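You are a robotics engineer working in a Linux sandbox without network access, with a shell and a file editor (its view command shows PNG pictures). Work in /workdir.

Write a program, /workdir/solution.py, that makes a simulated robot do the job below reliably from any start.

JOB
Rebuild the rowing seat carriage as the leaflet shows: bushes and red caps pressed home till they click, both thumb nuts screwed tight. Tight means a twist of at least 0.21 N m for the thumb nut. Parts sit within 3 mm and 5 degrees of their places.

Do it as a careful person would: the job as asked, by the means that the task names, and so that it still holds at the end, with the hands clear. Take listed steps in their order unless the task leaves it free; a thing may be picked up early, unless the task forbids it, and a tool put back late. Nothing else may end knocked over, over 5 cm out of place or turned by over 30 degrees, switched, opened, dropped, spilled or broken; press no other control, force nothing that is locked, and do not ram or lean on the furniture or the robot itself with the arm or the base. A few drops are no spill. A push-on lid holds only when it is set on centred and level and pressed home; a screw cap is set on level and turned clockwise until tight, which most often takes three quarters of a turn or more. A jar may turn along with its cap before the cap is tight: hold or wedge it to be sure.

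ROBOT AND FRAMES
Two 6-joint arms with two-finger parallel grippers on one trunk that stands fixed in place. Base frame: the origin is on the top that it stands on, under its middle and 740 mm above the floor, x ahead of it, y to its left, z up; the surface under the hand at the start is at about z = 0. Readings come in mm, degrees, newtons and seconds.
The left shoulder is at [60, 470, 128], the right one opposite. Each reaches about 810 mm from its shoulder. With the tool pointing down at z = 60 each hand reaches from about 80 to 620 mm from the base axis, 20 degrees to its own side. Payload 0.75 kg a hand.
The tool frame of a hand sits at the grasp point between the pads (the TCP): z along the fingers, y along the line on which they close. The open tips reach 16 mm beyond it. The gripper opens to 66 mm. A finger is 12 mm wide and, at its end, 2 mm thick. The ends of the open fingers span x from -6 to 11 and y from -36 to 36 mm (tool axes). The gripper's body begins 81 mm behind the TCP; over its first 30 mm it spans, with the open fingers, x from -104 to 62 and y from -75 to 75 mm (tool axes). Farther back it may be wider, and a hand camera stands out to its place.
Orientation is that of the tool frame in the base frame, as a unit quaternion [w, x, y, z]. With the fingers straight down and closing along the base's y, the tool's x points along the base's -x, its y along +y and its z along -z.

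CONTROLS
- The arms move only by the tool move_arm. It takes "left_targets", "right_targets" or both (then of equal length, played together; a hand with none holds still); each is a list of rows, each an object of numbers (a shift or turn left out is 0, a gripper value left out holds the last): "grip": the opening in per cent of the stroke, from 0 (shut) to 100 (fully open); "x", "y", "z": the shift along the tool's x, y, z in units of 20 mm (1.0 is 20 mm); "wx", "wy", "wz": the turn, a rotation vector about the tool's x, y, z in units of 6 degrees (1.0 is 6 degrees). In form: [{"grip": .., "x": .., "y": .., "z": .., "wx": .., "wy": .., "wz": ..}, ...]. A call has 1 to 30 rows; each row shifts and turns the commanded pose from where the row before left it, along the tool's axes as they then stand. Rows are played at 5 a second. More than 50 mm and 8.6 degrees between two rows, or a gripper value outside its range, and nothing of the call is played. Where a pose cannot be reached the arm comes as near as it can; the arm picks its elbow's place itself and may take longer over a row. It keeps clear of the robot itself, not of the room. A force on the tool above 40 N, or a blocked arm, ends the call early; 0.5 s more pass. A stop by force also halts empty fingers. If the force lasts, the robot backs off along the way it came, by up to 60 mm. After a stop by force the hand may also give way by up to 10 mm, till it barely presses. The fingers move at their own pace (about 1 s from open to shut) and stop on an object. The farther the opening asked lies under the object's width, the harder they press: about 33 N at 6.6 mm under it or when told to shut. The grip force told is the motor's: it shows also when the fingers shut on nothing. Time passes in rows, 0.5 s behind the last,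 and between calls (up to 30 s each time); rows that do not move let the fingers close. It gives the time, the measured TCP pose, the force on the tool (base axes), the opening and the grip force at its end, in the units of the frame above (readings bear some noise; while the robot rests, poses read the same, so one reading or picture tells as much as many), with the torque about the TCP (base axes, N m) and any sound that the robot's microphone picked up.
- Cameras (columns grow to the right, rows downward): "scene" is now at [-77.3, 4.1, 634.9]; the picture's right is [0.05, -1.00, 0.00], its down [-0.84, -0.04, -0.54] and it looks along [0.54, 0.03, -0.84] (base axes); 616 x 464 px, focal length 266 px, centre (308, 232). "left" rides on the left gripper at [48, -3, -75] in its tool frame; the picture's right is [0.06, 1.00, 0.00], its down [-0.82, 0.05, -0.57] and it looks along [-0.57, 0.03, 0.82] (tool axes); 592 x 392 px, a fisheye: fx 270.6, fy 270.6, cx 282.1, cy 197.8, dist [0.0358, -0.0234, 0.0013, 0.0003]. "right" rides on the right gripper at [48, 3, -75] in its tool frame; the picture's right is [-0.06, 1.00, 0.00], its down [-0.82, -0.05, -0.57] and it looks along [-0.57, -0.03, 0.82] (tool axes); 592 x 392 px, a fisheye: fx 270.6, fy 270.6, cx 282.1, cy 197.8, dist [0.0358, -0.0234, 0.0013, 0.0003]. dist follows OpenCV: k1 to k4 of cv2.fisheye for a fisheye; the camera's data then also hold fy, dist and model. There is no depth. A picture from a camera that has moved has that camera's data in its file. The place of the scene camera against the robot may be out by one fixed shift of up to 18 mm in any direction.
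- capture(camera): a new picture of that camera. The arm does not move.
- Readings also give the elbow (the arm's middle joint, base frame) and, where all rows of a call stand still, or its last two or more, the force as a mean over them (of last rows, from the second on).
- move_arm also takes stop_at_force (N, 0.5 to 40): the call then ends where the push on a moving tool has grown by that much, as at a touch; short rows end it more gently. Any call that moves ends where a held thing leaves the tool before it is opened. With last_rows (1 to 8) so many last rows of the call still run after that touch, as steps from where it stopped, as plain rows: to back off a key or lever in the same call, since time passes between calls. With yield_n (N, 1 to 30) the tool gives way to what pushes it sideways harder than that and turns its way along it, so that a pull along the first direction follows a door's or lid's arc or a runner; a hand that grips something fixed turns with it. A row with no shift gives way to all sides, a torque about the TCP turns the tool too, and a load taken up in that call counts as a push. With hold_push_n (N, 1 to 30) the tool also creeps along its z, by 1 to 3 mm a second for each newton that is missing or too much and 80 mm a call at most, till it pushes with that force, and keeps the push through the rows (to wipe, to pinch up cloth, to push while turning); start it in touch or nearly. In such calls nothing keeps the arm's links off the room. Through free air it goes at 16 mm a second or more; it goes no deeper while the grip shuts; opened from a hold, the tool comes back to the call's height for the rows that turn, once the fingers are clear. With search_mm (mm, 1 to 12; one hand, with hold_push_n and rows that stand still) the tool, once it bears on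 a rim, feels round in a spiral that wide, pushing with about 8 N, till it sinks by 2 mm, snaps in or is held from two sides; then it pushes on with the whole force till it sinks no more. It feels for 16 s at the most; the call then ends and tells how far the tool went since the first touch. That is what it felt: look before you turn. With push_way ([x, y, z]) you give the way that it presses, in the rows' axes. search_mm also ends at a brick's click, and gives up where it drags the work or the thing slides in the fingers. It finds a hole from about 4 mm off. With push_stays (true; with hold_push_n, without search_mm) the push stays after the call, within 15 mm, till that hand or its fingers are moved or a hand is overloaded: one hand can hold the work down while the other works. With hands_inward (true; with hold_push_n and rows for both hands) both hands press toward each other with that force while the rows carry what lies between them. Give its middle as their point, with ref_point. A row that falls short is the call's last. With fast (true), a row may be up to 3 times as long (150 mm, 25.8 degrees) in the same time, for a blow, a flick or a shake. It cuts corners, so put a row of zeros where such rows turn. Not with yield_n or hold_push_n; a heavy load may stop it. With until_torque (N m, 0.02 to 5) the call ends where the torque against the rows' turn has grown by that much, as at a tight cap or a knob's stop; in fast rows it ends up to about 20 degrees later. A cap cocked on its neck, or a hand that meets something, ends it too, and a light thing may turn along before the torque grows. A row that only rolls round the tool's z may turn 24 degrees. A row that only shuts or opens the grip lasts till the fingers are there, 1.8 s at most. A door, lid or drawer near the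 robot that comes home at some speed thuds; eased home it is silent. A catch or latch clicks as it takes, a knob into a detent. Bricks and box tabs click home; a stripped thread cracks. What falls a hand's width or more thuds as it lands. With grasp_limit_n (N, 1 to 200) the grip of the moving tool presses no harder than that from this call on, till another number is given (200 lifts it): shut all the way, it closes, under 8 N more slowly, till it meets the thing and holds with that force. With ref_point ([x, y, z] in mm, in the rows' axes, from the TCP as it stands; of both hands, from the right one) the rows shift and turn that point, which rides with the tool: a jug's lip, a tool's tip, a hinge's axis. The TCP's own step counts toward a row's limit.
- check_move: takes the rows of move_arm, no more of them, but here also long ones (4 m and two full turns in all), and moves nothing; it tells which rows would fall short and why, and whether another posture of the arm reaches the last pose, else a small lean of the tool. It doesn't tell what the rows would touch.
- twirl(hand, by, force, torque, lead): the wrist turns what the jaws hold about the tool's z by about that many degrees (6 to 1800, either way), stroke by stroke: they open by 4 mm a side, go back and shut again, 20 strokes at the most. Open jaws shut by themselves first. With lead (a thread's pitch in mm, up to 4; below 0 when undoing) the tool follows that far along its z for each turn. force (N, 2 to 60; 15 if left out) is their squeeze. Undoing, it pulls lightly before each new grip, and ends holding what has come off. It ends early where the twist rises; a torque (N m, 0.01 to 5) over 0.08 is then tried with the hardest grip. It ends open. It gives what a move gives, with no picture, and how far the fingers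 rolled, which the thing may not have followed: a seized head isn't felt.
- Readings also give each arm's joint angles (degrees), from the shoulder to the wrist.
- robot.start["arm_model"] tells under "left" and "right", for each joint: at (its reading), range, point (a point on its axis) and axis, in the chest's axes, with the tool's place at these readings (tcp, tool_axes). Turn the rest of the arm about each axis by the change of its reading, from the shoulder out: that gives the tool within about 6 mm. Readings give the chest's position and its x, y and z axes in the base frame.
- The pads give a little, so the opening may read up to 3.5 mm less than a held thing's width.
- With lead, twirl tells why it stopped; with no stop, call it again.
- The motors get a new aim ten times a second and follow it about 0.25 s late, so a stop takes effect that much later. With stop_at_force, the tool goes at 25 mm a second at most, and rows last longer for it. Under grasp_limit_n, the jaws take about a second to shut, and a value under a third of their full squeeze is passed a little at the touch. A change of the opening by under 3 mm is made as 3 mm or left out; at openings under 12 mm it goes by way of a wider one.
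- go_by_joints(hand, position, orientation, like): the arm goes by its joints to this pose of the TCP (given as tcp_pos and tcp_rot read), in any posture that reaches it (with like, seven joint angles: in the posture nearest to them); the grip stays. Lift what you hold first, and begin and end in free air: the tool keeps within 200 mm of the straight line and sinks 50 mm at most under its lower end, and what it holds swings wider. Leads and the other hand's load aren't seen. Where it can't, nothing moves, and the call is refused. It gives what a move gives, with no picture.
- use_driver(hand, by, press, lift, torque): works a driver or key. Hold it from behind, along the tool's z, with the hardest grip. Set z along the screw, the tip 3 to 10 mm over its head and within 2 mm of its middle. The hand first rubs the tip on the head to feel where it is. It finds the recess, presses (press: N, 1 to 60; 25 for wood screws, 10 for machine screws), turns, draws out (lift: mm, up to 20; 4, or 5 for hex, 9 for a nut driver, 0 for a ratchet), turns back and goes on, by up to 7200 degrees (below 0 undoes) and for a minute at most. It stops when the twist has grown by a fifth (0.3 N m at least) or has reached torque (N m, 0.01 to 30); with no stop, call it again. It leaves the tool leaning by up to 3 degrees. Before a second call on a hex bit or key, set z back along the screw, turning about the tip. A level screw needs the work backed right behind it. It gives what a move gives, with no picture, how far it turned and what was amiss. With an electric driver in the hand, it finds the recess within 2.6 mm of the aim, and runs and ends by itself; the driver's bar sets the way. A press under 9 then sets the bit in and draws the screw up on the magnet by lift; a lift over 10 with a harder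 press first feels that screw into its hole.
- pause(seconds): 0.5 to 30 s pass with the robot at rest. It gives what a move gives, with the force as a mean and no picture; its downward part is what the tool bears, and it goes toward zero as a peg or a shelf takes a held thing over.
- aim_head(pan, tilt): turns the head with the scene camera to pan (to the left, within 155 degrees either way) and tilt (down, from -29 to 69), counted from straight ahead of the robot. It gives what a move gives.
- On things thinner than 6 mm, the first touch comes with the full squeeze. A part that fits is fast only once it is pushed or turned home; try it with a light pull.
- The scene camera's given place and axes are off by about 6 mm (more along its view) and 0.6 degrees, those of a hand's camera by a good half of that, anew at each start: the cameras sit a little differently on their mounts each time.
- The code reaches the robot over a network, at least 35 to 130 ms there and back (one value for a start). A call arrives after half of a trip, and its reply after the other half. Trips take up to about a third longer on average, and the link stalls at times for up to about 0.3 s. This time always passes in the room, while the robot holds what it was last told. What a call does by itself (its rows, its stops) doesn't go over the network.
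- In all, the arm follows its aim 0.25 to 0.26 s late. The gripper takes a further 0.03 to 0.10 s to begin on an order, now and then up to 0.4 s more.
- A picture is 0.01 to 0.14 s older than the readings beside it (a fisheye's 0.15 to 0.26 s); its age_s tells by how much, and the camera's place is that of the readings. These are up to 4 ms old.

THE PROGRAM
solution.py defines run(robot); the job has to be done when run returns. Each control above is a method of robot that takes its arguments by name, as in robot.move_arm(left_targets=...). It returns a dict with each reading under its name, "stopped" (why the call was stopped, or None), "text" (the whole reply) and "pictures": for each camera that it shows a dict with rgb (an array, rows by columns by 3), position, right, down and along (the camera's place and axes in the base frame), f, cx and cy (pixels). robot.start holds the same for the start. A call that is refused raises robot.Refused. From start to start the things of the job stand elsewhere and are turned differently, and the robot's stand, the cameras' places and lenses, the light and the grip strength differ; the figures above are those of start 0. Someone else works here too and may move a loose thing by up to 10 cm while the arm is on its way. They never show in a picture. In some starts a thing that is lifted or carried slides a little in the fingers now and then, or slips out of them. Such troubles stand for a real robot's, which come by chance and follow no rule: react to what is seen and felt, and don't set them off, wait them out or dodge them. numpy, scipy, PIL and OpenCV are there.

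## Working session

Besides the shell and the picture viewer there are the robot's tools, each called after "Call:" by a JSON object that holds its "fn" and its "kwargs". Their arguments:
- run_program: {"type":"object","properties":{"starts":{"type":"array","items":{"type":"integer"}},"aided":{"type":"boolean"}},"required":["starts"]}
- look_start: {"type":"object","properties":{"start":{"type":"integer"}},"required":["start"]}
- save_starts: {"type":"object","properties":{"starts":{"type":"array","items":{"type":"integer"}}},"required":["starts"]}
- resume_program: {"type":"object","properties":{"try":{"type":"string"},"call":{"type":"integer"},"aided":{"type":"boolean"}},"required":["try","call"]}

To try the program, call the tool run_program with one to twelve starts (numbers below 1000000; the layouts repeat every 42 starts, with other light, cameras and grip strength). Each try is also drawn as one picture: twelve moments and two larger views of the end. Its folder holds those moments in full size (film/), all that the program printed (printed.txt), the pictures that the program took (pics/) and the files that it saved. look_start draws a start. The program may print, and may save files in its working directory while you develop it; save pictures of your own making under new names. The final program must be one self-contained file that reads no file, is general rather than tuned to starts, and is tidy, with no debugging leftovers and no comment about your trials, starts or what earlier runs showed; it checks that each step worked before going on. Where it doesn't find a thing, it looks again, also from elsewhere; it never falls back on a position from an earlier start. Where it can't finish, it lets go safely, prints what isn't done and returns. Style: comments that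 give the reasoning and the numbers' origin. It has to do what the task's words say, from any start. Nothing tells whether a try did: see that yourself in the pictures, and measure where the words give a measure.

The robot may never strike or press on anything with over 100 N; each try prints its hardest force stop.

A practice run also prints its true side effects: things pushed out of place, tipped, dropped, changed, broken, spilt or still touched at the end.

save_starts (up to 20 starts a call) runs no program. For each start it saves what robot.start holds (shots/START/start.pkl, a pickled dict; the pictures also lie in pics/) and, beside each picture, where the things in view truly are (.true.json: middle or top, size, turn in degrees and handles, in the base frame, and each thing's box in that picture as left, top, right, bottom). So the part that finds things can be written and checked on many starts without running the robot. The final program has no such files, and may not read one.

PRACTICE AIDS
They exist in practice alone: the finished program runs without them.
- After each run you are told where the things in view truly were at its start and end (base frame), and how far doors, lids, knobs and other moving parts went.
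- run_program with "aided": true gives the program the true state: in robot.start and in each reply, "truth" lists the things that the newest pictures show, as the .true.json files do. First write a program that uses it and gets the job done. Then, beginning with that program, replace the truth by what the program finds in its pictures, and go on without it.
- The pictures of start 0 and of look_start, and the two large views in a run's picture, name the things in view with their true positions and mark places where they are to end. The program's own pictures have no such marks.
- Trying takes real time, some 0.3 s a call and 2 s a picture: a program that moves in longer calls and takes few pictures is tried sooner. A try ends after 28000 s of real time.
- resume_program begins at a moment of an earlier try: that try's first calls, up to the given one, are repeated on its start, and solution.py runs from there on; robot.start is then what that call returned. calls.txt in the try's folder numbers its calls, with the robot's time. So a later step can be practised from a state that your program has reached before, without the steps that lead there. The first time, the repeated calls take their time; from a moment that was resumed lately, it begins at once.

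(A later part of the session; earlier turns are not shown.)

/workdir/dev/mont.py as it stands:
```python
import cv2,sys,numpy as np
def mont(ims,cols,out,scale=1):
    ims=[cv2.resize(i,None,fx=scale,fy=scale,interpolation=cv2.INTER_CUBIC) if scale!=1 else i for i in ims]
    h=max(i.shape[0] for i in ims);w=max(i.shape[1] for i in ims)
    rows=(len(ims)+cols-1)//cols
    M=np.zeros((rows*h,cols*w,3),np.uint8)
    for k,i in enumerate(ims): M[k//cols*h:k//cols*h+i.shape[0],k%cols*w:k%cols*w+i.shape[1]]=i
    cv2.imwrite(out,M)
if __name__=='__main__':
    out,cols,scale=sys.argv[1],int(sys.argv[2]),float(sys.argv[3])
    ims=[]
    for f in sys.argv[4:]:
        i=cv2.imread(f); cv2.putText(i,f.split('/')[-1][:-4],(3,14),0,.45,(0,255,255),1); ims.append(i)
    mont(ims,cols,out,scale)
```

Call:
{"fn": "run_program", "kwargs": {"starts": [200,201,202,203,204,205,206,207,208,209,235,237]}}

```text
start 200: the program ran to its end; ended at 1003 s after 588 calls; force stops 0; side effects: none; picture: runs/038_start200/film.png
truly, at the start (base frame, mm): side plate middle [426.0, -319.0, 25.0], turned 86.0 degrees; spacer ring middle [361.0, 213.0, 4.0], turned -101.0 degrees; seat roller middle [115.0, 332.0, 25.0], turned -156.0 degrees; guide roller middle [480.0, 280.0, 11.0], turned 96.0 degrees; spacer sleeve middle [399.0, 106.0, 20.0], turned 108.0 degrees; spacer ring middle [406.0, 292.0, 4.0], turned -19.0 degrees; seat roller middle [131.0, 141.0, 25.0], turned 1.0 degrees; guide roller middle [203.0, -96.0, 11.0], turned 77.0 degrees; spacer sleeve middle [456.0, -82.0, 20.0], turned -105.0 degrees; bronze bush middle [297.0, 79.0, 8.0], turned -98.0 degrees; thumb nut middle [236.0, -240.0, 13.0], turned 71.0 degrees; push cap middle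 [289.0, -237.0, 8.0], turned -23.0 degrees; bronze bush middle [446.0, 96.0, 8.0], turned 67.0 degrees; thumb nut middle [471.0, -6.0, 13.0], turned -176.0 degrees; push cap middle [211.0, -433.0, 8.0], turned 72.0 degrees; carriage frame middle [317.0, -80.0, 55.0], turned -90.0 degrees
truly, at the end (base frame, mm): side plate middle [316.0, -79.0, 102.0], turned -90.0 degrees; seat roller middle [329.0, -149.0, 61.0], turned -118.0 degrees; guide roller middle [280.0, -116.0, 39.0], turned -31.0 degrees; spacer sleeve middle [279.0, -115.0, 70.0], turned 35.0 degrees; seat roller middle [330.0, -9.0, 61.0], turned -71.0 degrees; guide roller middle [280.0, -44.0, 39.0], turned -57.0 degrees; spacer sleeve middle [280.0, -44.0, 70.0], turned 164.0 degrees; thumb nut middle [330.0, -10.0, 107.0], turned -91.0 degrees; push cap middle [280.0, -116.0, 103.0], turned -82.0 degrees; bronze bush middle [330.0, -9.0, 82.0], turned -148.0 degrees; thumb nut middle [330.0, -150.0, 107.0], turned -77.0 degrees; push cap middle [280.0, -44.0, 103.0], turned 12.0 degrees; yellow plate middle [405.0, 472.0, 59.0], turned 93.0 degrees; green plate middle [405.0, 564.0, 65.0], turned -97.0 degrees; blue plate middle [405.0, 380.0, 53.0], turned 91.0 degrees; star nut middle [405.0, 426.0, 38.0], turned 0.0 degrees

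start 201: the program ran to its end; ended at 989 s after 561 calls; force stops 0; side effects: none; picture: runs/038_start201/film.png
truly, at the start (base frame, mm): side plate middle [382.0, -403.0, 23.0], turned 25.0 degrees; spacer ring middle [312.0, 62.0, 4.0], turned 31.0 degrees; seat roller middle [376.0, 51.0, 25.0], turned 162.0 degrees; guide roller middle [20.0, 209.0, 11.0], turned -148.0 degrees; spacer sleeve middle [114.0, -184.0, 20.0], turned -153.0 degrees; spacer ring middle [166.0, 213.0, 4.0], turned -63.0 degrees; seat roller middle [317.0, 272.0, 25.0], turned 5.0 degrees; guide roller middle [235.0, 214.0, 11.0], turned -51.0 degrees; spacer sleeve middle [384.0, -94.0, 20.0], turned 59.0 degrees; bronze bush middle [361.0, -24.0, 8.0], turned 39.0 degrees; thumb nut middle [166.0, -276.0, 13.0], turned -42.0 degrees; push cap middle [28.0, -181.0, 8.0], turned 13.0 degrees; bronze bush middle [341.0, 208.0, 8.0], turned -33.0 degrees; thumb nut middle [368.0, -138.0, 13.0], turned 170.0 degrees; push cap middle [315.0, -232.0, 8.0], turned 134.0 degrees; carriage frame middle [217.0, -80.0, 55.0], turned -90.0 degrees
truly, at the end (base frame, mm): side plate middle [216.0, -80.0, 102.0], turned -90.0 degrees; seat roller middle [230.0, -150.0, 61.0], turned -136.0 degrees; guide roller middle [179.0, -44.0, 39.0], turned 147.0 degrees; spacer sleeve middle [179.0, -116.0, 70.0], turned -155.0 degrees; seat roller middle [230.0, -11.0, 61.0], turned -135.0 degrees; guide roller middle [179.0, -116.0, 39.0], turned -54.0 degrees; thumb nut middle [230.0, -150.0, 107.0], turned 76.0 degrees; push cap middle [180.0, -44.0, 103.0], turned -124.0 degrees; thumb nut middle [230.0, -10.0, 107.0], turned -1.0 degrees; push cap middle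 [180.0, -116.0, 103.0], turned -149.0 degrees; yellow plate middle [305.0, 472.0, 59.0], turned 93.0 degrees; green plate middle [305.0, 564.0, 65.0], turned -97.0 degrees; blue plate middle [305.0, 380.0, 53.0], turned 91.0 degrees; star nut middle [305.0, 426.0, 38.0], turned 0.0 degrees; rubber washer middle [305.0, 518.0, 36.0], turned 90.0 degrees; white plate middle [305.0, 610.0, 48.0], turned -90.0 degrees

start 202: the program ran to its end; ended at 1014 s after 566 calls; force stops 0; side effects: none; picture: runs/038_start202/film.png
truly, at the start (base frame, mm): side plate middle [300.0, -429.0, 21.0], turned 72.0 degrees; spacer ring middle [270.0, 252.0, 4.0], turned -99.0 degrees; seat roller middle [416.0, 236.0, 25.0], turned 106.0 degrees; guide roller middle [146.0, 235.0, 11.0], turned 30.0 degrees; spacer sleeve middle [243.0, 324.0, 20.0], turned 26.0 degrees; spacer ring middle [349.0, 4.0, 4.0], turned 86.0 degrees; seat roller middle [173.0, 157.0, 25.0], turned -172.0 degrees; guide roller middle [297.0, 153.0, 11.0], turned -156.0 degrees; spacer sleeve middle [12.0, 259.0, 20.0], turned 176.0 degrees; bronze bush middle [317.0, 207.0, 8.0], turned 175.0 degrees; thumb nut middle [356.0, -47.0, 13.0], turned -37.0 degrees; push cap middle [340.0, -142.0, 8.0], turned -97.0 degrees; bronze bush middle [360.0, -222.0, 8.0], turned -174.0 degrees; thumb nut middle [105.0, -37.0, 13.0], turned 9.0 degrees; push cap middle [100.0, -202.0, 8.0], turned 54.0 degrees; carriage frame middle [217.0, -80.0, 55.0], turned -90.0 degrees
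truly, at the end (base frame, mm): side plate middle [217.0, -79.0, 102.0], turned -90.0 degrees; spacer ring middle [230.0, -150.0, 32.0], turned -132.0 degrees; seat roller middle [230.0, -150.0, 61.0], turned 66.0 degrees; guide roller middle [180.0, -116.0, 39.0], turned 40.0 degrees; spacer sleeve middle [180.0, -116.0, 70.0], turned 63.0 degrees; guide roller middle [180.0, -44.0, 39.0], turned 92.0 degrees; spacer sleeve middle [180.0, -44.0, 70.0], turned 100.0 degrees; thumb nut middle [230.0, -10.0, 107.0], turned -146.0 degrees; push cap middle [180.0, -116.0, 103.0], turned -7.0 degrees; thumb nut middle [230.0, -150.0, 107.0], turned 152.0 degrees; push cap middle [180.0, -44.0, 103.0], turned -68.0 degrees; yellow plate middle [305.0, 472.0, 59.0], turned 93.0 degrees; green plate middle [305.0, 564.0, 65.0], turned -98.0 degrees; blue plate middle [305.0, 380.0, 53.0], turned 90.0 degrees; star nut middle [305.0, 426.0, 38.0], turned 0.0 degrees; rubber washer middle [305.0, 518.0, 36.0], turned 90.0 degrees

start 203: the program ran to its end; ended at 955 s after 599 calls; force stops 0; side effects: none; picture: runs/038_start203/film.png
truly, at the start (base frame, mm): side plate middle [382.0, -288.0, 25.0], turned -17.0 degrees; spacer ring middle [402.0, 192.0, 4.0], turned 114.0 degrees; seat roller middle [149.0, 329.0, 25.0], turned 31.0 degrees; guide roller middle [200.0, 22.0, 11.0], turned -160.0 degrees; spacer sleeve middle [528.0, 201.0, 20.0], turned -9.0 degrees; spacer ring middle [304.0, 170.0, 4.0], turned 79.0 degrees; seat roller middle [465.0, -51.0, 25.0], turned -140.0 degrees; guide roller middle [437.0, -165.0, 11.0], turned 42.0 degrees; spacer sleeve middle [365.0, 68.0, 20.0], turned -6.0 degrees; bronze bush middle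 [481.0, 22.0, 8.0], turned -176.0 degrees; thumb nut middle [225.0, -326.0, 13.0], turned -13.0 degrees; push cap middle [175.0, -188.0, 8.0], turned 56.0 degrees; bronze bush middle [291.0, 79.0, 8.0], turned 124.0 degrees; thumb nut middle [174.0, -66.0, 13.0], turned 9.0 degrees; push cap middle [218.0, -416.0, 8.0], turned -152.0 degrees; carriage frame middle [317.0, -80.0, 55.0], turned -90.0 degrees
truly, at the end (base frame, mm): side plate middle [317.0, -79.0, 102.0], turned -90.0 degrees; seat roller middle [331.0, -150.0, 61.0], turned 5.0 degrees; guide roller middle [280.0, -116.0, 39.0], turned 140.0 degrees; spacer sleeve middle [280.0, -116.0, 70.0], turned -99.0 degrees; spacer ring middle [331.0, -150.0, 32.0], turned 130.0 degrees; guide roller middle [280.0, -43.0, 39.0], turned 11.0 degrees; spacer sleeve middle [281.0, -44.0, 70.0], turned -133.0 degrees; bronze bush middle [331.0, -150.0, 82.0], turned -146.0 degrees; thumb nut middle [330.0, -10.0, 107.0], turned -148.0 degrees; push cap middle [280.0, -44.0, 103.0], turned -50.0 degrees; thumb nut middle [330.0, -150.0, 107.0], turned -71.0 degrees; push cap middle [280.0, -116.0, 103.0], turned -74.0 degrees; yellow plate middle [405.0, 472.0, 59.0], turned 93.0 degrees; green plate middle [405.0, 564.0, 65.0], turned -98.0 degrees; blue plate middle [405.0, 380.0, 53.0], turned 90.0 degrees; star nut middle [405.0, 426.0, 38.0], turned 0.0 degrees

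start 204: the program ran to its end; ended at 920 s after 554 calls; force stops 0; side effects: none; picture: runs/038_start204/film.png
truly, at the start (base frame, mm): side plate middle [332.0, -406.0, 25.0], turned -114.0 degrees; spacer ring middle [38.0, 136.0, 4.0], turned 115.0 degrees; seat roller middle [177.0, 74.0, 25.0], turned 80.0 degrees; guide roller middle [413.0, 214.0, 11.0], turned -15.0 degrees; spacer sleeve middle [431.0, -135.0, 20.0], turned -161.0 degrees; spacer ring middle [291.0, 183.0, 4.0], turned 151.0 degrees; seat roller middle [389.0, -74.0, 25.0], turned -44.0 degrees; guide roller middle [310.0, 94.0, 11.0], turned -161.0 degrees; spacer sleeve middle [316.0, 25.0, 20.0], turned 67.0 degrees; bronze bush middle [296.0, 244.0, 8.0], turned -141.0 degrees; thumb nut middle [64.0, -79.0, 13.0], turned -155.0 degrees; push cap middle [393.0, -194.0, 8.0], turned -25.0 degrees; bronze bush middle [138.0, -93.0, 8.0], turned -32.0 degrees; thumb nut middle [128.0, -205.0, 13.0], turned 106.0 degrees; push cap middle [173.0, -390.0, 8.0], turned 55.0 degrees; carriage frame middle [267.0, -130.0, 55.0], turned -90.0 degrees
truly, at the end (base frame, mm): side plate middle [267.0, -130.0, 102.0], turned -90.0 degrees; seat roller middle [279.0, -60.0, 61.0], turned -11.0 degrees; guide roller middle [229.0, -166.0, 39.0], turned 37.0 degrees; spacer sleeve middle [230.0, -166.0, 70.0], turned -179.0 degrees; seat roller middle [280.0, -200.0, 61.0], turned 0.0 degrees; guide roller middle [229.0, -94.0, 39.0], turned 164.0 degrees; spacer sleeve middle [229.0, -94.0, 70.0], turned -38.0 degrees; thumb nut middle [280.0, -60.0, 107.0], turned 137.0 degrees; push cap middle [230.0, -166.0, 103.0], turned 49.0 degrees; thumb nut middle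 [280.0, -200.0, 107.0], turned 120.0 degrees; push cap middle [230.0, -94.0, 103.0], turned -99.0 degrees; green plate middle [355.0, 514.0, 65.0], turned -98.0 degrees; yellow plate middle [355.0, 422.0, 59.0], turned 93.0 degrees; dumbbell bar middle [205.0, 680.0, 92.0], turned -90.0 degrees; rubber washer middle [355.0, 468.0, 36.0], turned 90.0 degrees; white plate middle [355.0, 560.0, 48.0], turned -90.0 degrees

start 205: the program ran to its end; ended at 1067 s after 648 calls; force stops 0; side effects: none; picture: runs/038_start205/film.png
truly, at the start (base frame, mm): side plate middle [393.0, -396.0, 24.0], turned -157.0 degrees; spacer ring middle [494.0, 265.0, 4.0], turned -142.0 degrees; seat roller middle [101.0, 107.0, 25.0], turned 172.0 degrees; guide roller middle [354.0, 143.0, 11.0], turned 137.0 degrees; spacer sleeve middle [414.0, 223.0, 20.0], turned -22.0 degrees; spacer ring middle [266.0, 349.0, 4.0], turned 7.0 degrees; seat roller middle [427.0, -69.0, 25.0], turned -111.0 degrees; guide roller middle [359.0, 206.0, 11.0], turned -153.0 degrees; spacer sleeve middle [349.0, 258.0, 20.0], turned 59.0 degrees; bronze bush middle [343.0, 51.0, 8.0], turned 12.0 degrees; thumb nut middle [326.0, -254.0, 13.0], turned 84.0 degrees; push cap middle [223.0, -119.0, 8.0], turned -119.0 degrees; bronze bush middle [459.0, 103.0, 8.0], turned 128.0 degrees; thumb nut middle [160.0, -363.0, 13.0], turned -66.0 degrees; push cap middle [458.0, -195.0, 8.0], turned 22.0 degrees; carriage frame middle [317.0, -80.0, 55.0], turned -90.0 degrees
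truly, at the end (base frame, mm): side plate middle [317.0, -80.0, 102.0], turned -90.0 degrees; seat roller middle [330.0, -10.0, 61.0], turned 144.0 degrees; guide roller middle [280.0, -43.0, 39.0], turned 64.0 degrees; spacer sleeve middle [280.0, -116.0, 70.0], turned -106.0 degrees; seat roller middle [330.0, -150.0, 61.0], turned -52.0 degrees; guide roller middle [280.0, -116.0, 39.0], turned 98.0 degrees; spacer sleeve middle [280.0, -44.0, 70.0], turned -86.0 degrees; thumb nut middle [330.0, -150.0, 107.0], turned 121.0 degrees; push cap middle [280.0, -44.0, 103.0], turned 137.0 degrees; bronze bush middle [330.0, -10.0, 82.0], turned -65.0 degrees; thumb nut middle [330.0, -10.0, 107.0], turned 92.0 degrees; push cap middle [280.0, -116.0, 103.0], turned 21.0 degrees; yellow plate middle [405.0, 472.0, 59.0], turned 93.0 degrees; green plate middle [405.0, 564.0, 65.0], turned -98.0 degrees; blue plate middle [405.0, 380.0, 53.0], turned 90.0 degrees; star nut middle [405.0, 426.0, 38.0], turned 0.0 degrees

start 206: the program ran to its end; ended at 1019 s after 595 calls; force stops 0; side effects: none; picture: runs/038_start206/film.png
truly, at the start (base frame, mm): side plate middle [430.0, -411.0, 22.0], turned -93.0 degrees; spacer ring middle [158.0, 138.0, 4.0], turned 79.0 degrees; seat roller middle [-8.0, 211.0, 25.0], turned 85.0 degrees; guide roller middle [365.0, 168.0, 11.0], turned -52.0 degrees; spacer sleeve middle [170.0, 180.0, 20.0], turned -109.0 degrees; spacer ring middle [443.0, 207.0, 4.0], turned -15.0 degrees; seat roller middle [239.0, 162.0, 25.0], turned -134.0 degrees; guide roller middle [315.0, 296.0, 11.0], turned 65.0 degrees; spacer sleeve middle [415.0, -230.0, 20.0], turned 23.0 degrees; bronze bush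 middle [586.0, 173.0, 8.0], turned 47.0 degrees; thumb nut middle [205.0, -265.0, 13.0], turned -59.0 degrees; push cap middle [134.0, -173.0, 8.0], turned -27.0 degrees; bronze bush middle [433.0, -49.0, 8.0], turned -140.0 degrees; thumb nut middle [211.0, -422.0, 13.0], turned -175.0 degrees; push cap middle [65.0, -214.0, 8.0], turned 83.0 degrees; carriage frame middle [267.0, -80.0, 55.0], turned -90.0 degrees
truly, at the end (base frame, mm): side plate middle [267.0, -80.0, 102.0], turned -91.0 degrees; seat roller middle [280.0, -150.0, 61.0], turned 100.0 degrees; guide roller middle [230.0, -44.0, 39.0], turned -158.0 degrees; spacer sleeve middle [230.0, -116.0, 70.0], turned -160.0 degrees; seat roller middle [280.0, -10.0, 61.0], turned 92.0 degrees; guide roller middle [230.0, -116.0, 39.0], turned -27.0 degrees; thumb nut middle [280.0, -10.0, 107.0], turned -179.0 degrees; push cap middle [230.0, -116.0, 103.0], turned 16.0 degrees; bronze bush middle [280.0, -10.0, 82.0], turned 62.0 degrees; thumb nut middle [280.0, -150.0, 107.0], turned -34.0 degrees; push cap middle [230.0, -44.0, 103.0], turned -34.0 degrees; yellow plate middle [355.0, 472.0, 59.0], turned 93.0 degrees; green plate middle [355.0, 564.0, 65.0], turned -98.0 degrees; blue plate middle [355.0, 380.0, 53.0], turned 90.0 degrees; star nut middle [355.0, 426.0, 38.0], turned 0.0 degrees; rubber washer middle [355.0, 518.0, 36.0], turned 90.0 degrees

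start 207: the program ran to its end; ended at 964 s after 589 calls; force stops 0; side effects: none; picture: runs/038_start207/film.png
truly, at the start (base frame, mm): side plate middle [415.0, -446.0, 19.0], turned -12.0 degrees; spacer ring middle [424.0, 303.0, 4.0], turned 99.0 degrees; seat roller middle [252.0, 130.0, 25.0], turned 16.0 degrees; guide roller middle [326.0, 95.0, 11.0], turned -10.0 degrees; spacer sleeve middle [446.0, -119.0, 20.0], turned -41.0 degrees; seat roller middle [147.0, -36.0, 25.0], turned -61.0 degrees; guide roller middle [353.0, 250.0, 11.0], turned -170.0 degrees; spacer sleeve middle [378.0, 64.0, 20.0], turned -56.0 degrees; bronze bush middle [172.0, 285.0, 8.0], turned 70.0 degrees; thumb nut middle [268.0, -284.0, 13.0], turned 35.0 degrees; push cap middle [188.0, -122.0, 8.0], turned 123.0 degrees; bronze bush middle [390.0, 165.0, 8.0], turned 83.0 degrees; thumb nut middle [144.0, -246.0, 13.0], turned -132.0 degrees; push cap middle [335.0, -263.0, 8.0], turned -162.0 degrees; carriage frame middle [317.0, -80.0, 55.0], turned -90.0 degrees; blue plate middle [405.0, 380.0, 53.0], turned 90.0 degrees
truly, at the end (base frame, mm): side plate middle [317.0, -79.0, 102.0], turned -90.0 degrees; seat roller middle [330.0, -150.0, 61.0], turned 45.0 degrees; guide roller middle [280.0, -115.0, 39.0], turned -105.0 degrees; spacer sleeve middle [281.0, -43.0, 70.0], turned -131.0 degrees; seat roller middle [330.0, -9.0, 61.0], turned -168.0 degrees; guide roller middle [280.0, -43.0, 39.0], turned 107.0 degrees; spacer sleeve middle [280.0, -116.0, 70.0], turned -109.0 degrees; bronze bush middle [330.0, -9.0, 82.0], turned -125.0 degrees; thumb nut middle [330.0, -10.0, 107.0], turned -92.0 degrees; push cap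 middle [280.0, -116.0, 103.0], turned 31.0 degrees; thumb nut middle [330.0, -150.0, 107.0], turned -76.0 degrees; push cap middle [280.0, -44.0, 103.0], turned 139.0 degrees; yellow plate middle [405.0, 472.0, 59.0], turned 93.0 degrees; green plate middle [405.0, 564.0, 65.0], turned -98.0 degrees; blue plate middle [405.0, 380.0, 53.0], turned 90.0 degrees; star nut middle [405.0, 426.0, 38.0], turned 0.0 degrees

start 208: the program ran to its end; ended at 1074 s after 648 calls; force stops 0; side effects: none; picture: runs/038_start208/film.png
truly, at the start (base frame, mm): side plate middle [359.0, -426.0, 20.0], turned 178.0 degrees; spacer ring middle [359.0, 207.0, 4.0], turned -88.0 degrees; seat roller middle [177.0, 162.0, 25.0], turned -134.0 degrees; guide roller middle [148.0, -60.0, 11.0], turned 61.0 degrees; spacer sleeve middle [172.0, 311.0, 20.0], turned -173.0 degrees; spacer ring middle [309.0, 191.0, 4.0], turned 144.0 degrees; seat roller middle [360.0, 88.0, 25.0], turned -146.0 degrees; guide roller middle [140.0, 7.0, 11.0], turned -135.0 degrees; spacer sleeve middle [379.0, 171.0, 20.0], turned 88.0 degrees; bronze bush middle [486.0, 15.0, 8.0], turned 177.0 degrees; thumb nut middle [311.0, -250.0, 13.0], turned 168.0 degrees; push cap middle [117.0, -315.0, 8.0], turned -112.0 degrees; bronze bush middle [517.0, 198.0, 8.0], turned -105.0 degrees; thumb nut middle [464.0, -36.0, 13.0], turned -35.0 degrees; push cap middle [495.0, -176.0, 8.0], turned -1.0 degrees; carriage frame middle [317.0, -80.0, 55.0], turned -90.0 degrees
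truly, at the end (base frame, mm): side plate middle [317.0, -81.0, 102.0], turned -90.0 degrees; seat roller middle [330.0, -10.0, 61.0], turned 145.0 degrees; guide roller middle [280.0, -45.0, 39.0], turned 1.0 degrees; spacer sleeve middle [280.0, -116.0, 70.0], turned 121.0 degrees; seat roller middle [330.0, -151.0, 61.0], turned -124.0 degrees; guide roller middle [280.0, -116.0, 39.0], turned 137.0 degrees; thumb nut middle [330.0, -10.0, 107.0], turned -62.0 degrees; push cap middle [280.0, -116.0, 103.0], turned 171.0 degrees; bronze bush middle [330.0, -10.0, 82.0], turned 89.0 degrees; thumb nut middle [330.0, -150.0, 107.0], turned 106.0 degrees; push cap middle [280.0, -44.0, 103.0], turned 148.0 degrees; yellow plate middle [405.0, 472.0, 59.0], turned 93.0 degrees; green plate middle [405.0, 564.0, 65.0], turned -98.0 degrees; blue plate middle [405.0, 380.0, 53.0], turned 90.0 degrees; star nut middle [405.0, 426.0, 38.0], turned 0.0 degrees; rubber washer middle [405.0, 518.0, 36.0], turned 90.0 degrees

start 209: the program ran to its end; ended at 888 s after 530 calls; force stops 0; side effects: none; picture: runs/038_start209/film.png
truly, at the start (base frame, mm): side plate middle [448.0, -446.0, 20.0], turned -47.0 degrees; spacer ring middle [150.0, 5.0, 4.0], turned -43.0 degrees; seat roller middle [178.0, -100.0, 25.0], turned -26.0 degrees; guide roller middle [270.0, 97.0, 11.0], turned 163.0 degrees; spacer sleeve middle [451.0, -73.0, 20.0], turned -3.0 degrees; spacer ring middle [404.0, 134.0, 4.0], turned 25.0 degrees; seat roller middle [112.0, 177.0, 25.0], turned 45.0 degrees; guide roller middle [174.0, 84.0, 11.0], turned -84.0 degrees; spacer sleeve middle [396.0, 190.0, 20.0], turned -104.0 degrees; bronze bush middle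 [222.0, 334.0, 8.0], turned 79.0 degrees; thumb nut middle [259.0, -276.0, 13.0], turned 107.0 degrees; push cap middle [74.0, -112.0, 8.0], turned 166.0 degrees; bronze bush middle [419.0, 60.0, 8.0], turned 156.0 degrees; thumb nut middle [178.0, -333.0, 13.0], turned -56.0 degrees; push cap middle [383.0, -320.0, 8.0], turned 120.0 degrees; carriage frame middle [317.0, -80.0, 55.0], turned -90.0 degrees
truly, at the end (base frame, mm): side plate middle [317.0, -81.0, 102.0], turned -91.0 degrees; guide roller middle [280.0, -116.0, 39.0], turned 76.0 degrees; seat roller middle [330.0, -150.0, 61.0], turned 97.0 degrees; guide roller middle [280.0, -44.0, 39.0], turned -144.0 degrees; spacer sleeve middle [280.0, -116.0, 70.0], turned -155.0 degrees; thumb nut middle [330.0, -10.0, 107.0], turned -45.0 degrees; push cap middle [280.0, -44.0, 103.0], turned 47.0 degrees; bronze bush middle [330.0, -150.0, 82.0], turned 147.0 degrees; thumb nut middle [330.0, -150.0, 107.0], turned 47.0 degrees; push cap middle [280.0, -116.0, 103.0], turned -118.0 degrees; yellow plate middle [405.0, 472.0, 59.0], turned 93.0 degrees; green plate middle [405.0, 564.0, 65.0], turned -98.0 degrees; blue plate middle [405.0, 380.0, 53.0], turned 90.0 degrees; star nut middle [405.0, 426.0, 38.0], turned 0.0 degrees; rubber washer middle [405.0, 518.0, 36.0], turned 90.0 degrees; dumbbell bar middle [255.0, 730.0, 92.0], turned -90.0 degrees

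start 235: the program ran to its end; ended at 956 s after 561 calls; force stops 0; side effects: none; picture: runs/038_start235/film.png
truly, at the start (base frame, mm): side plate middle [435.0, -380.0, 25.0], turned -170.0 degrees; spacer ring middle [357.0, 258.0, 4.0], turned -154.0 degrees; seat roller middle [422.0, -156.0, 25.0], turned 44.0 degrees; guide roller middle [342.0, 93.0, 11.0], turned 98.0 degrees; spacer sleeve middle [244.0, 220.0, 20.0], turned 24.0 degrees; spacer ring middle [365.0, -59.0, 4.0], turned -76.0 degrees; seat roller middle [282.0, 279.0, 25.0], turned 63.0 degrees; guide roller middle [210.0, 152.0, 11.0], turned 125.0 degrees; spacer sleeve middle [92.0, 131.0, 20.0], turned -65.0 degrees; bronze bush middle [406.0, 291.0, 8.0], turned 174.0 degrees; thumb nut middle [104.0, -317.0, 13.0], turned -173.0 degrees; push cap middle [140.0, -76.0, 8.0], turned -177.0 degrees; bronze bush middle [436.0, 9.0, 8.0], turned -118.0 degrees; thumb nut middle [170.0, -363.0, 13.0], turned -34.0 degrees; push cap middle [194.0, -273.0, 8.0], turned 0.0 degrees; carriage frame middle [267.0, -80.0, 55.0], turned -90.0 degrees
truly, at the end (base frame, mm): side plate middle [266.0, -80.0, 102.0], turned -90.0 degrees; seat roller middle [279.0, -10.0, 61.0], turned -29.0 degrees; guide roller middle [229.0, -44.0, 39.0], turned -14.0 degrees; spacer sleeve middle [229.0, -117.0, 70.0], turned -43.0 degrees; seat roller middle [280.0, -151.0, 61.0], turned 30.0 degrees; guide roller middle [229.0, -117.0, 39.0], turned 130.0 degrees; bronze bush middle [279.0, -10.0, 82.0], turned -54.0 degrees; thumb nut middle [280.0, -150.0, 107.0], turned -74.0 degrees; push cap middle [230.0, -116.0, 103.0], turned 77.0 degrees; thumb nut middle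 [280.0, -10.0, 107.0], turned 179.0 degrees; push cap middle [230.0, -44.0, 103.0], turned -92.0 degrees; yellow plate middle [355.0, 472.0, 59.0], turned 93.0 degrees; green plate middle [355.0, 564.0, 65.0], turned -97.0 degrees; blue plate middle [355.0, 380.0, 53.0], turned 91.0 degrees; star nut middle [355.0, 426.0, 38.0], turned 0.0 degrees; rubber washer middle [355.0, 518.0, 36.0], turned 90.0 degrees

start 237: the program ran to its end; ended at 909 s after 550 calls; force stops 0; side effects: none; picture: runs/038_start237/film.png
truly, at the start (base frame, mm): side plate middle [444.0, -386.0, 25.0], turned 97.0 degrees; spacer ring middle [485.0, 100.0, 4.0], turned -159.0 degrees; seat roller middle [107.0, 251.0, 25.0], turned -102.0 degrees; guide roller middle [232.0, 178.0, 11.0], turned -132.0 degrees; spacer sleeve middle [505.0, 247.0, 20.0], turned -129.0 degrees; spacer ring middle [429.0, 102.0, 4.0], turned -65.0 degrees; seat roller middle [334.0, 113.0, 25.0], turned 105.0 degrees; guide roller middle [275.0, 306.0, 11.0], turned 15.0 degrees; spacer sleeve middle [433.0, 37.0, 20.0], turned -19.0 degrees; bronze bush middle [487.0, -75.0, 8.0], turned -77.0 degrees; thumb nut middle [193.0, -363.0, 13.0], turned 37.0 degrees; push cap middle [284.0, -255.0, 8.0], turned -53.0 degrees; bronze bush middle [485.0, -165.0, 8.0], turned -133.0 degrees; thumb nut middle [202.0, -290.0, 13.0], turned 63.0 degrees; push cap middle [252.0, -342.0, 8.0], turned 83.0 degrees; carriage frame middle [317.0, -80.0, 55.0], turned -90.0 degrees
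truly, at the end (base frame, mm): side plate middle [317.0, -81.0, 102.0], turned -90.0 degrees; seat roller middle [329.0, -11.0, 61.0], turned 156.0 degrees; guide roller middle [279.0, -45.0, 39.0], turned 138.0 degrees; spacer sleeve middle [280.0, -45.0, 70.0], turned 47.0 degrees; seat roller middle [330.0, -150.0, 61.0], turned 100.0 degrees; guide roller middle [279.0, -116.0, 39.0], turned -113.0 degrees; spacer sleeve middle [279.0, -116.0, 70.0], turned -90.0 degrees; thumb nut middle [330.0, -150.0, 107.0], turned 149.0 degrees; push cap middle [280.0, -116.0, 103.0], turned 39.0 degrees; thumb nut middle [330.0, -10.0, 107.0], turned -90.0 degrees; push cap middle [280.0, -44.0, 103.0], turned 8.0 degrees; yellow plate middle [405.0, 472.0, 59.0], turned 93.0 degrees; green plate middle [405.0, 564.0, 65.0], turned -98.0 degrees; blue plate middle [405.0, 380.0, 53.0], turned 90.0 degrees; star nut middle [405.0, 426.0, 38.0], turned 0.0 degrees; rubber washer middle [405.0, 518.0, 36.0], turned 90.0 degrees
```

```bash
cd /workdir && cmp solution.py tmp/solution_final_038.py && echo same-as-tried; wc -c runs/038*/printed.txt | tail -13; ls runs/038_start207 runs/038_start207/film; ls runs/038_start207/pics | head -5; ls runs/038_start207/pics | wc -l; head -20 runs/038_start207/calls.txt | cut -c1-200; cat dev/upics.py
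```

```text
same-as-tried
0 runs/038_start200/printed.txt
0 runs/038_start201/printed.txt
0 runs/038_start202/printed.txt
0 runs/038_start203/printed.txt
0 runs/038_start204/printed.txt
0 runs/038_start205/printed.txt
0 runs/038_start206/printed.txt
0 runs/038_start207/printed.txt
0 runs/038_start208/printed.txt
0 runs/038_start209/printed.txt
0 runs/038_start235/printed.txt
0 runs/038_start237/printed.txt
0 total
runs/038_start207:
calls.txt
film
film.png
pics
printed.txt
solution.py

runs/038_start207/film:
00_0s.png
01_44s.png
02_79s.png
03_121s.png
04_178s.png
05_252s.png
06_317s.png
07_424s.png
08_586s.png
09_719s.png
10_842s.png
11_964s.png
000_left.json
000_left.png
000_right.json
000_right.png
000_scene.json
252
1 1.9 s go_by_joints
2 3.7 s go_by_joints
3 4.9 s aim_head
4 5.0 s capture
5 10.5 s move_arm
6 10.6 s capture
7 13.3 s move_arm
8 13.4 s capture
9 17.8 s move_arm
10 17.9 s capture
11 22.7 s move_arm
12 26.4 s move_arm
13 26.5 s capture
14 29.3 s move_arm
15 29.4 s capture
16 34.2 s move_arm
17 34.3 s capture
18 38.5 s move_arm
19 44.0 s move_arm
20 44.2 s capture
"""upics.py COLS SCALE run:n[-a+b] ... : the pictures of an unaided try round picture n"""
import sys,cv2,glob,os
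sys.path.insert(0,'/workdir/dev')
from mont import mont
ims=[]
for spec in sys.argv[3:]:
    run,n,a,b=spec.split(':'); fs=sorted(glob.glob(f'/workdir/runs/{run}/pics/*.png'),key=lambda f:int(os.path.basename(f).split('_')[0]))
    i=[k for k,f in enumerate(fs) if int(os.path.basename(f).split('_')[0])==int(n)][0]
    for f in fs[i-int(a):i+int(b)+1]:
        im=cv2.imread(f)
        if 'scene' not in f: im=im[::-1,::-1].copy()
        im=cv2.resize(im,(592,400)); cv2.putText(im,run[9:]+' '+os.path.basename(f)[:-4],(3,24),0,.9,(0,255,255),2); ims.append(im)
mont(ims,int(sys.argv[1]),'/workdir/tmp/a.png',float(sys.argv[2]))
```

```bash
cd /workdir/dev && python3 - <<'E'
import glob,cv2,numpy as np
from mont import mont
ims=[]
for r in sorted(glob.glob('/workdir/runs/038_*')):
    f=sorted(glob.glob(r+'/film/*.png'))[-1]; i=cv2.imread(f); print(f,i.shape)
    cv2.putText(i,r[-3:],(5,24),0,.8,(0,255,255),2); ims.append(i)
mont(ims,4,'/workdir/tmp/a.png',0.75)
E
```

```text
/workdir/runs/038_start200/film/11_1003s.png (400, 640, 3)
/workdir/runs/038_start201/film/11_989s.png (400, 640, 3)
/workdir/runs/038_start202/film/11_1014s.png (400, 640, 3)
/workdir/runs/038_start203/film/11_955s.png (400, 640, 3)
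/workdir/runs/038_start204/film/11_920s.png (400, 640, 3)
/workdir/runs/038_start205/film/11_1067s.png (400, 640, 3)
/workdir/runs/038_start206/film/11_1019s.png (400, 640, 3)
/workdir/runs/038_start207/film/11_964s.png (400, 640, 3)
/workdir/runs/038_start208/film/11_1074s.png (400, 640, 3)
/workdir/runs/038_start209/film/11_888s.png (400, 640, 3)
/workdir/runs/038_start235/film/11_956s.png (400, 640, 3)
/workdir/runs/038_start237/film/11_909s.png (400, 640, 3)
```

View /workdir/tmp/a.png

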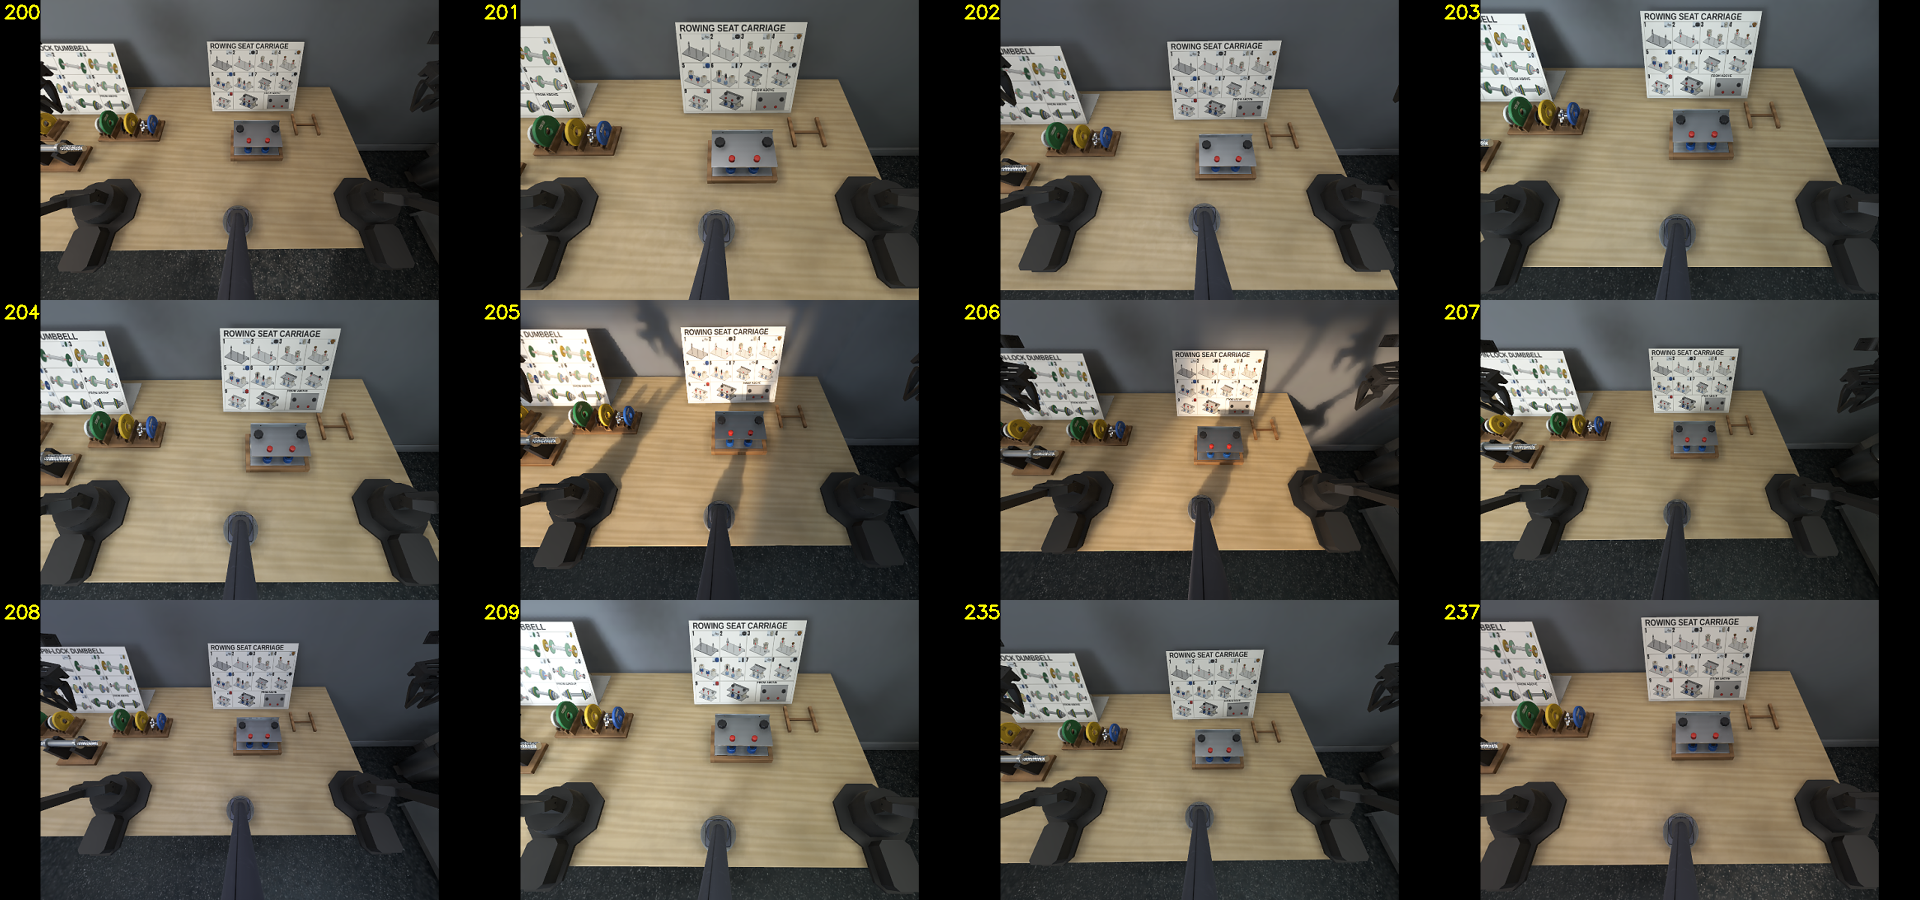

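```bash
cd /workdir && for r in runs/038*; do echo $r $(ls $r/pics/*.png | wc -l) scenes: $(ls $r/pics | grep scene.png | sed 's/_scene.png//' | tr '\n' ' '); done; grep -vE "^[0-9]+ [0-9.]+ s [a-z_]+$" runs/038*/calls.txt | head
```

```text
runs/038_start200 129 scenes: 000 005 163 440
runs/038_start201 123 scenes: 000 005 452
runs/038_start202 125 scenes: 000 005 459
runs/038_start203 130 scenes: 000 005 470
runs/038_start204 115 scenes: 000 005 387 549
runs/038_start205 140 scenes: 000 004 087 462 670 671
runs/038_start206 131 scenes: 000 005 333 462
runs/038_start207 126 scenes: 000 004 256 453
runs/038_start208 148 scenes: 000 004 461 617
runs/038_start209 115 scenes: 000 005 409
runs/038_start235 121 scenes: 000 004 424
runs/038_start237 116 scenes: 000 004 428
```

```bash
cd /workdir && python3 dev/upics.py 6 0.54 038_start200:163:3:2 038_start204:549:3:2 038_start205:87:3:2 038_start206:333:3:2 038_start207:256:3:2 038_start208:617:3:2 && cp tmp/a.png tmp/b.png && python3 dev/upics.py 6 0.54 038_start205:670:5:12
```

```text
(no output)
```

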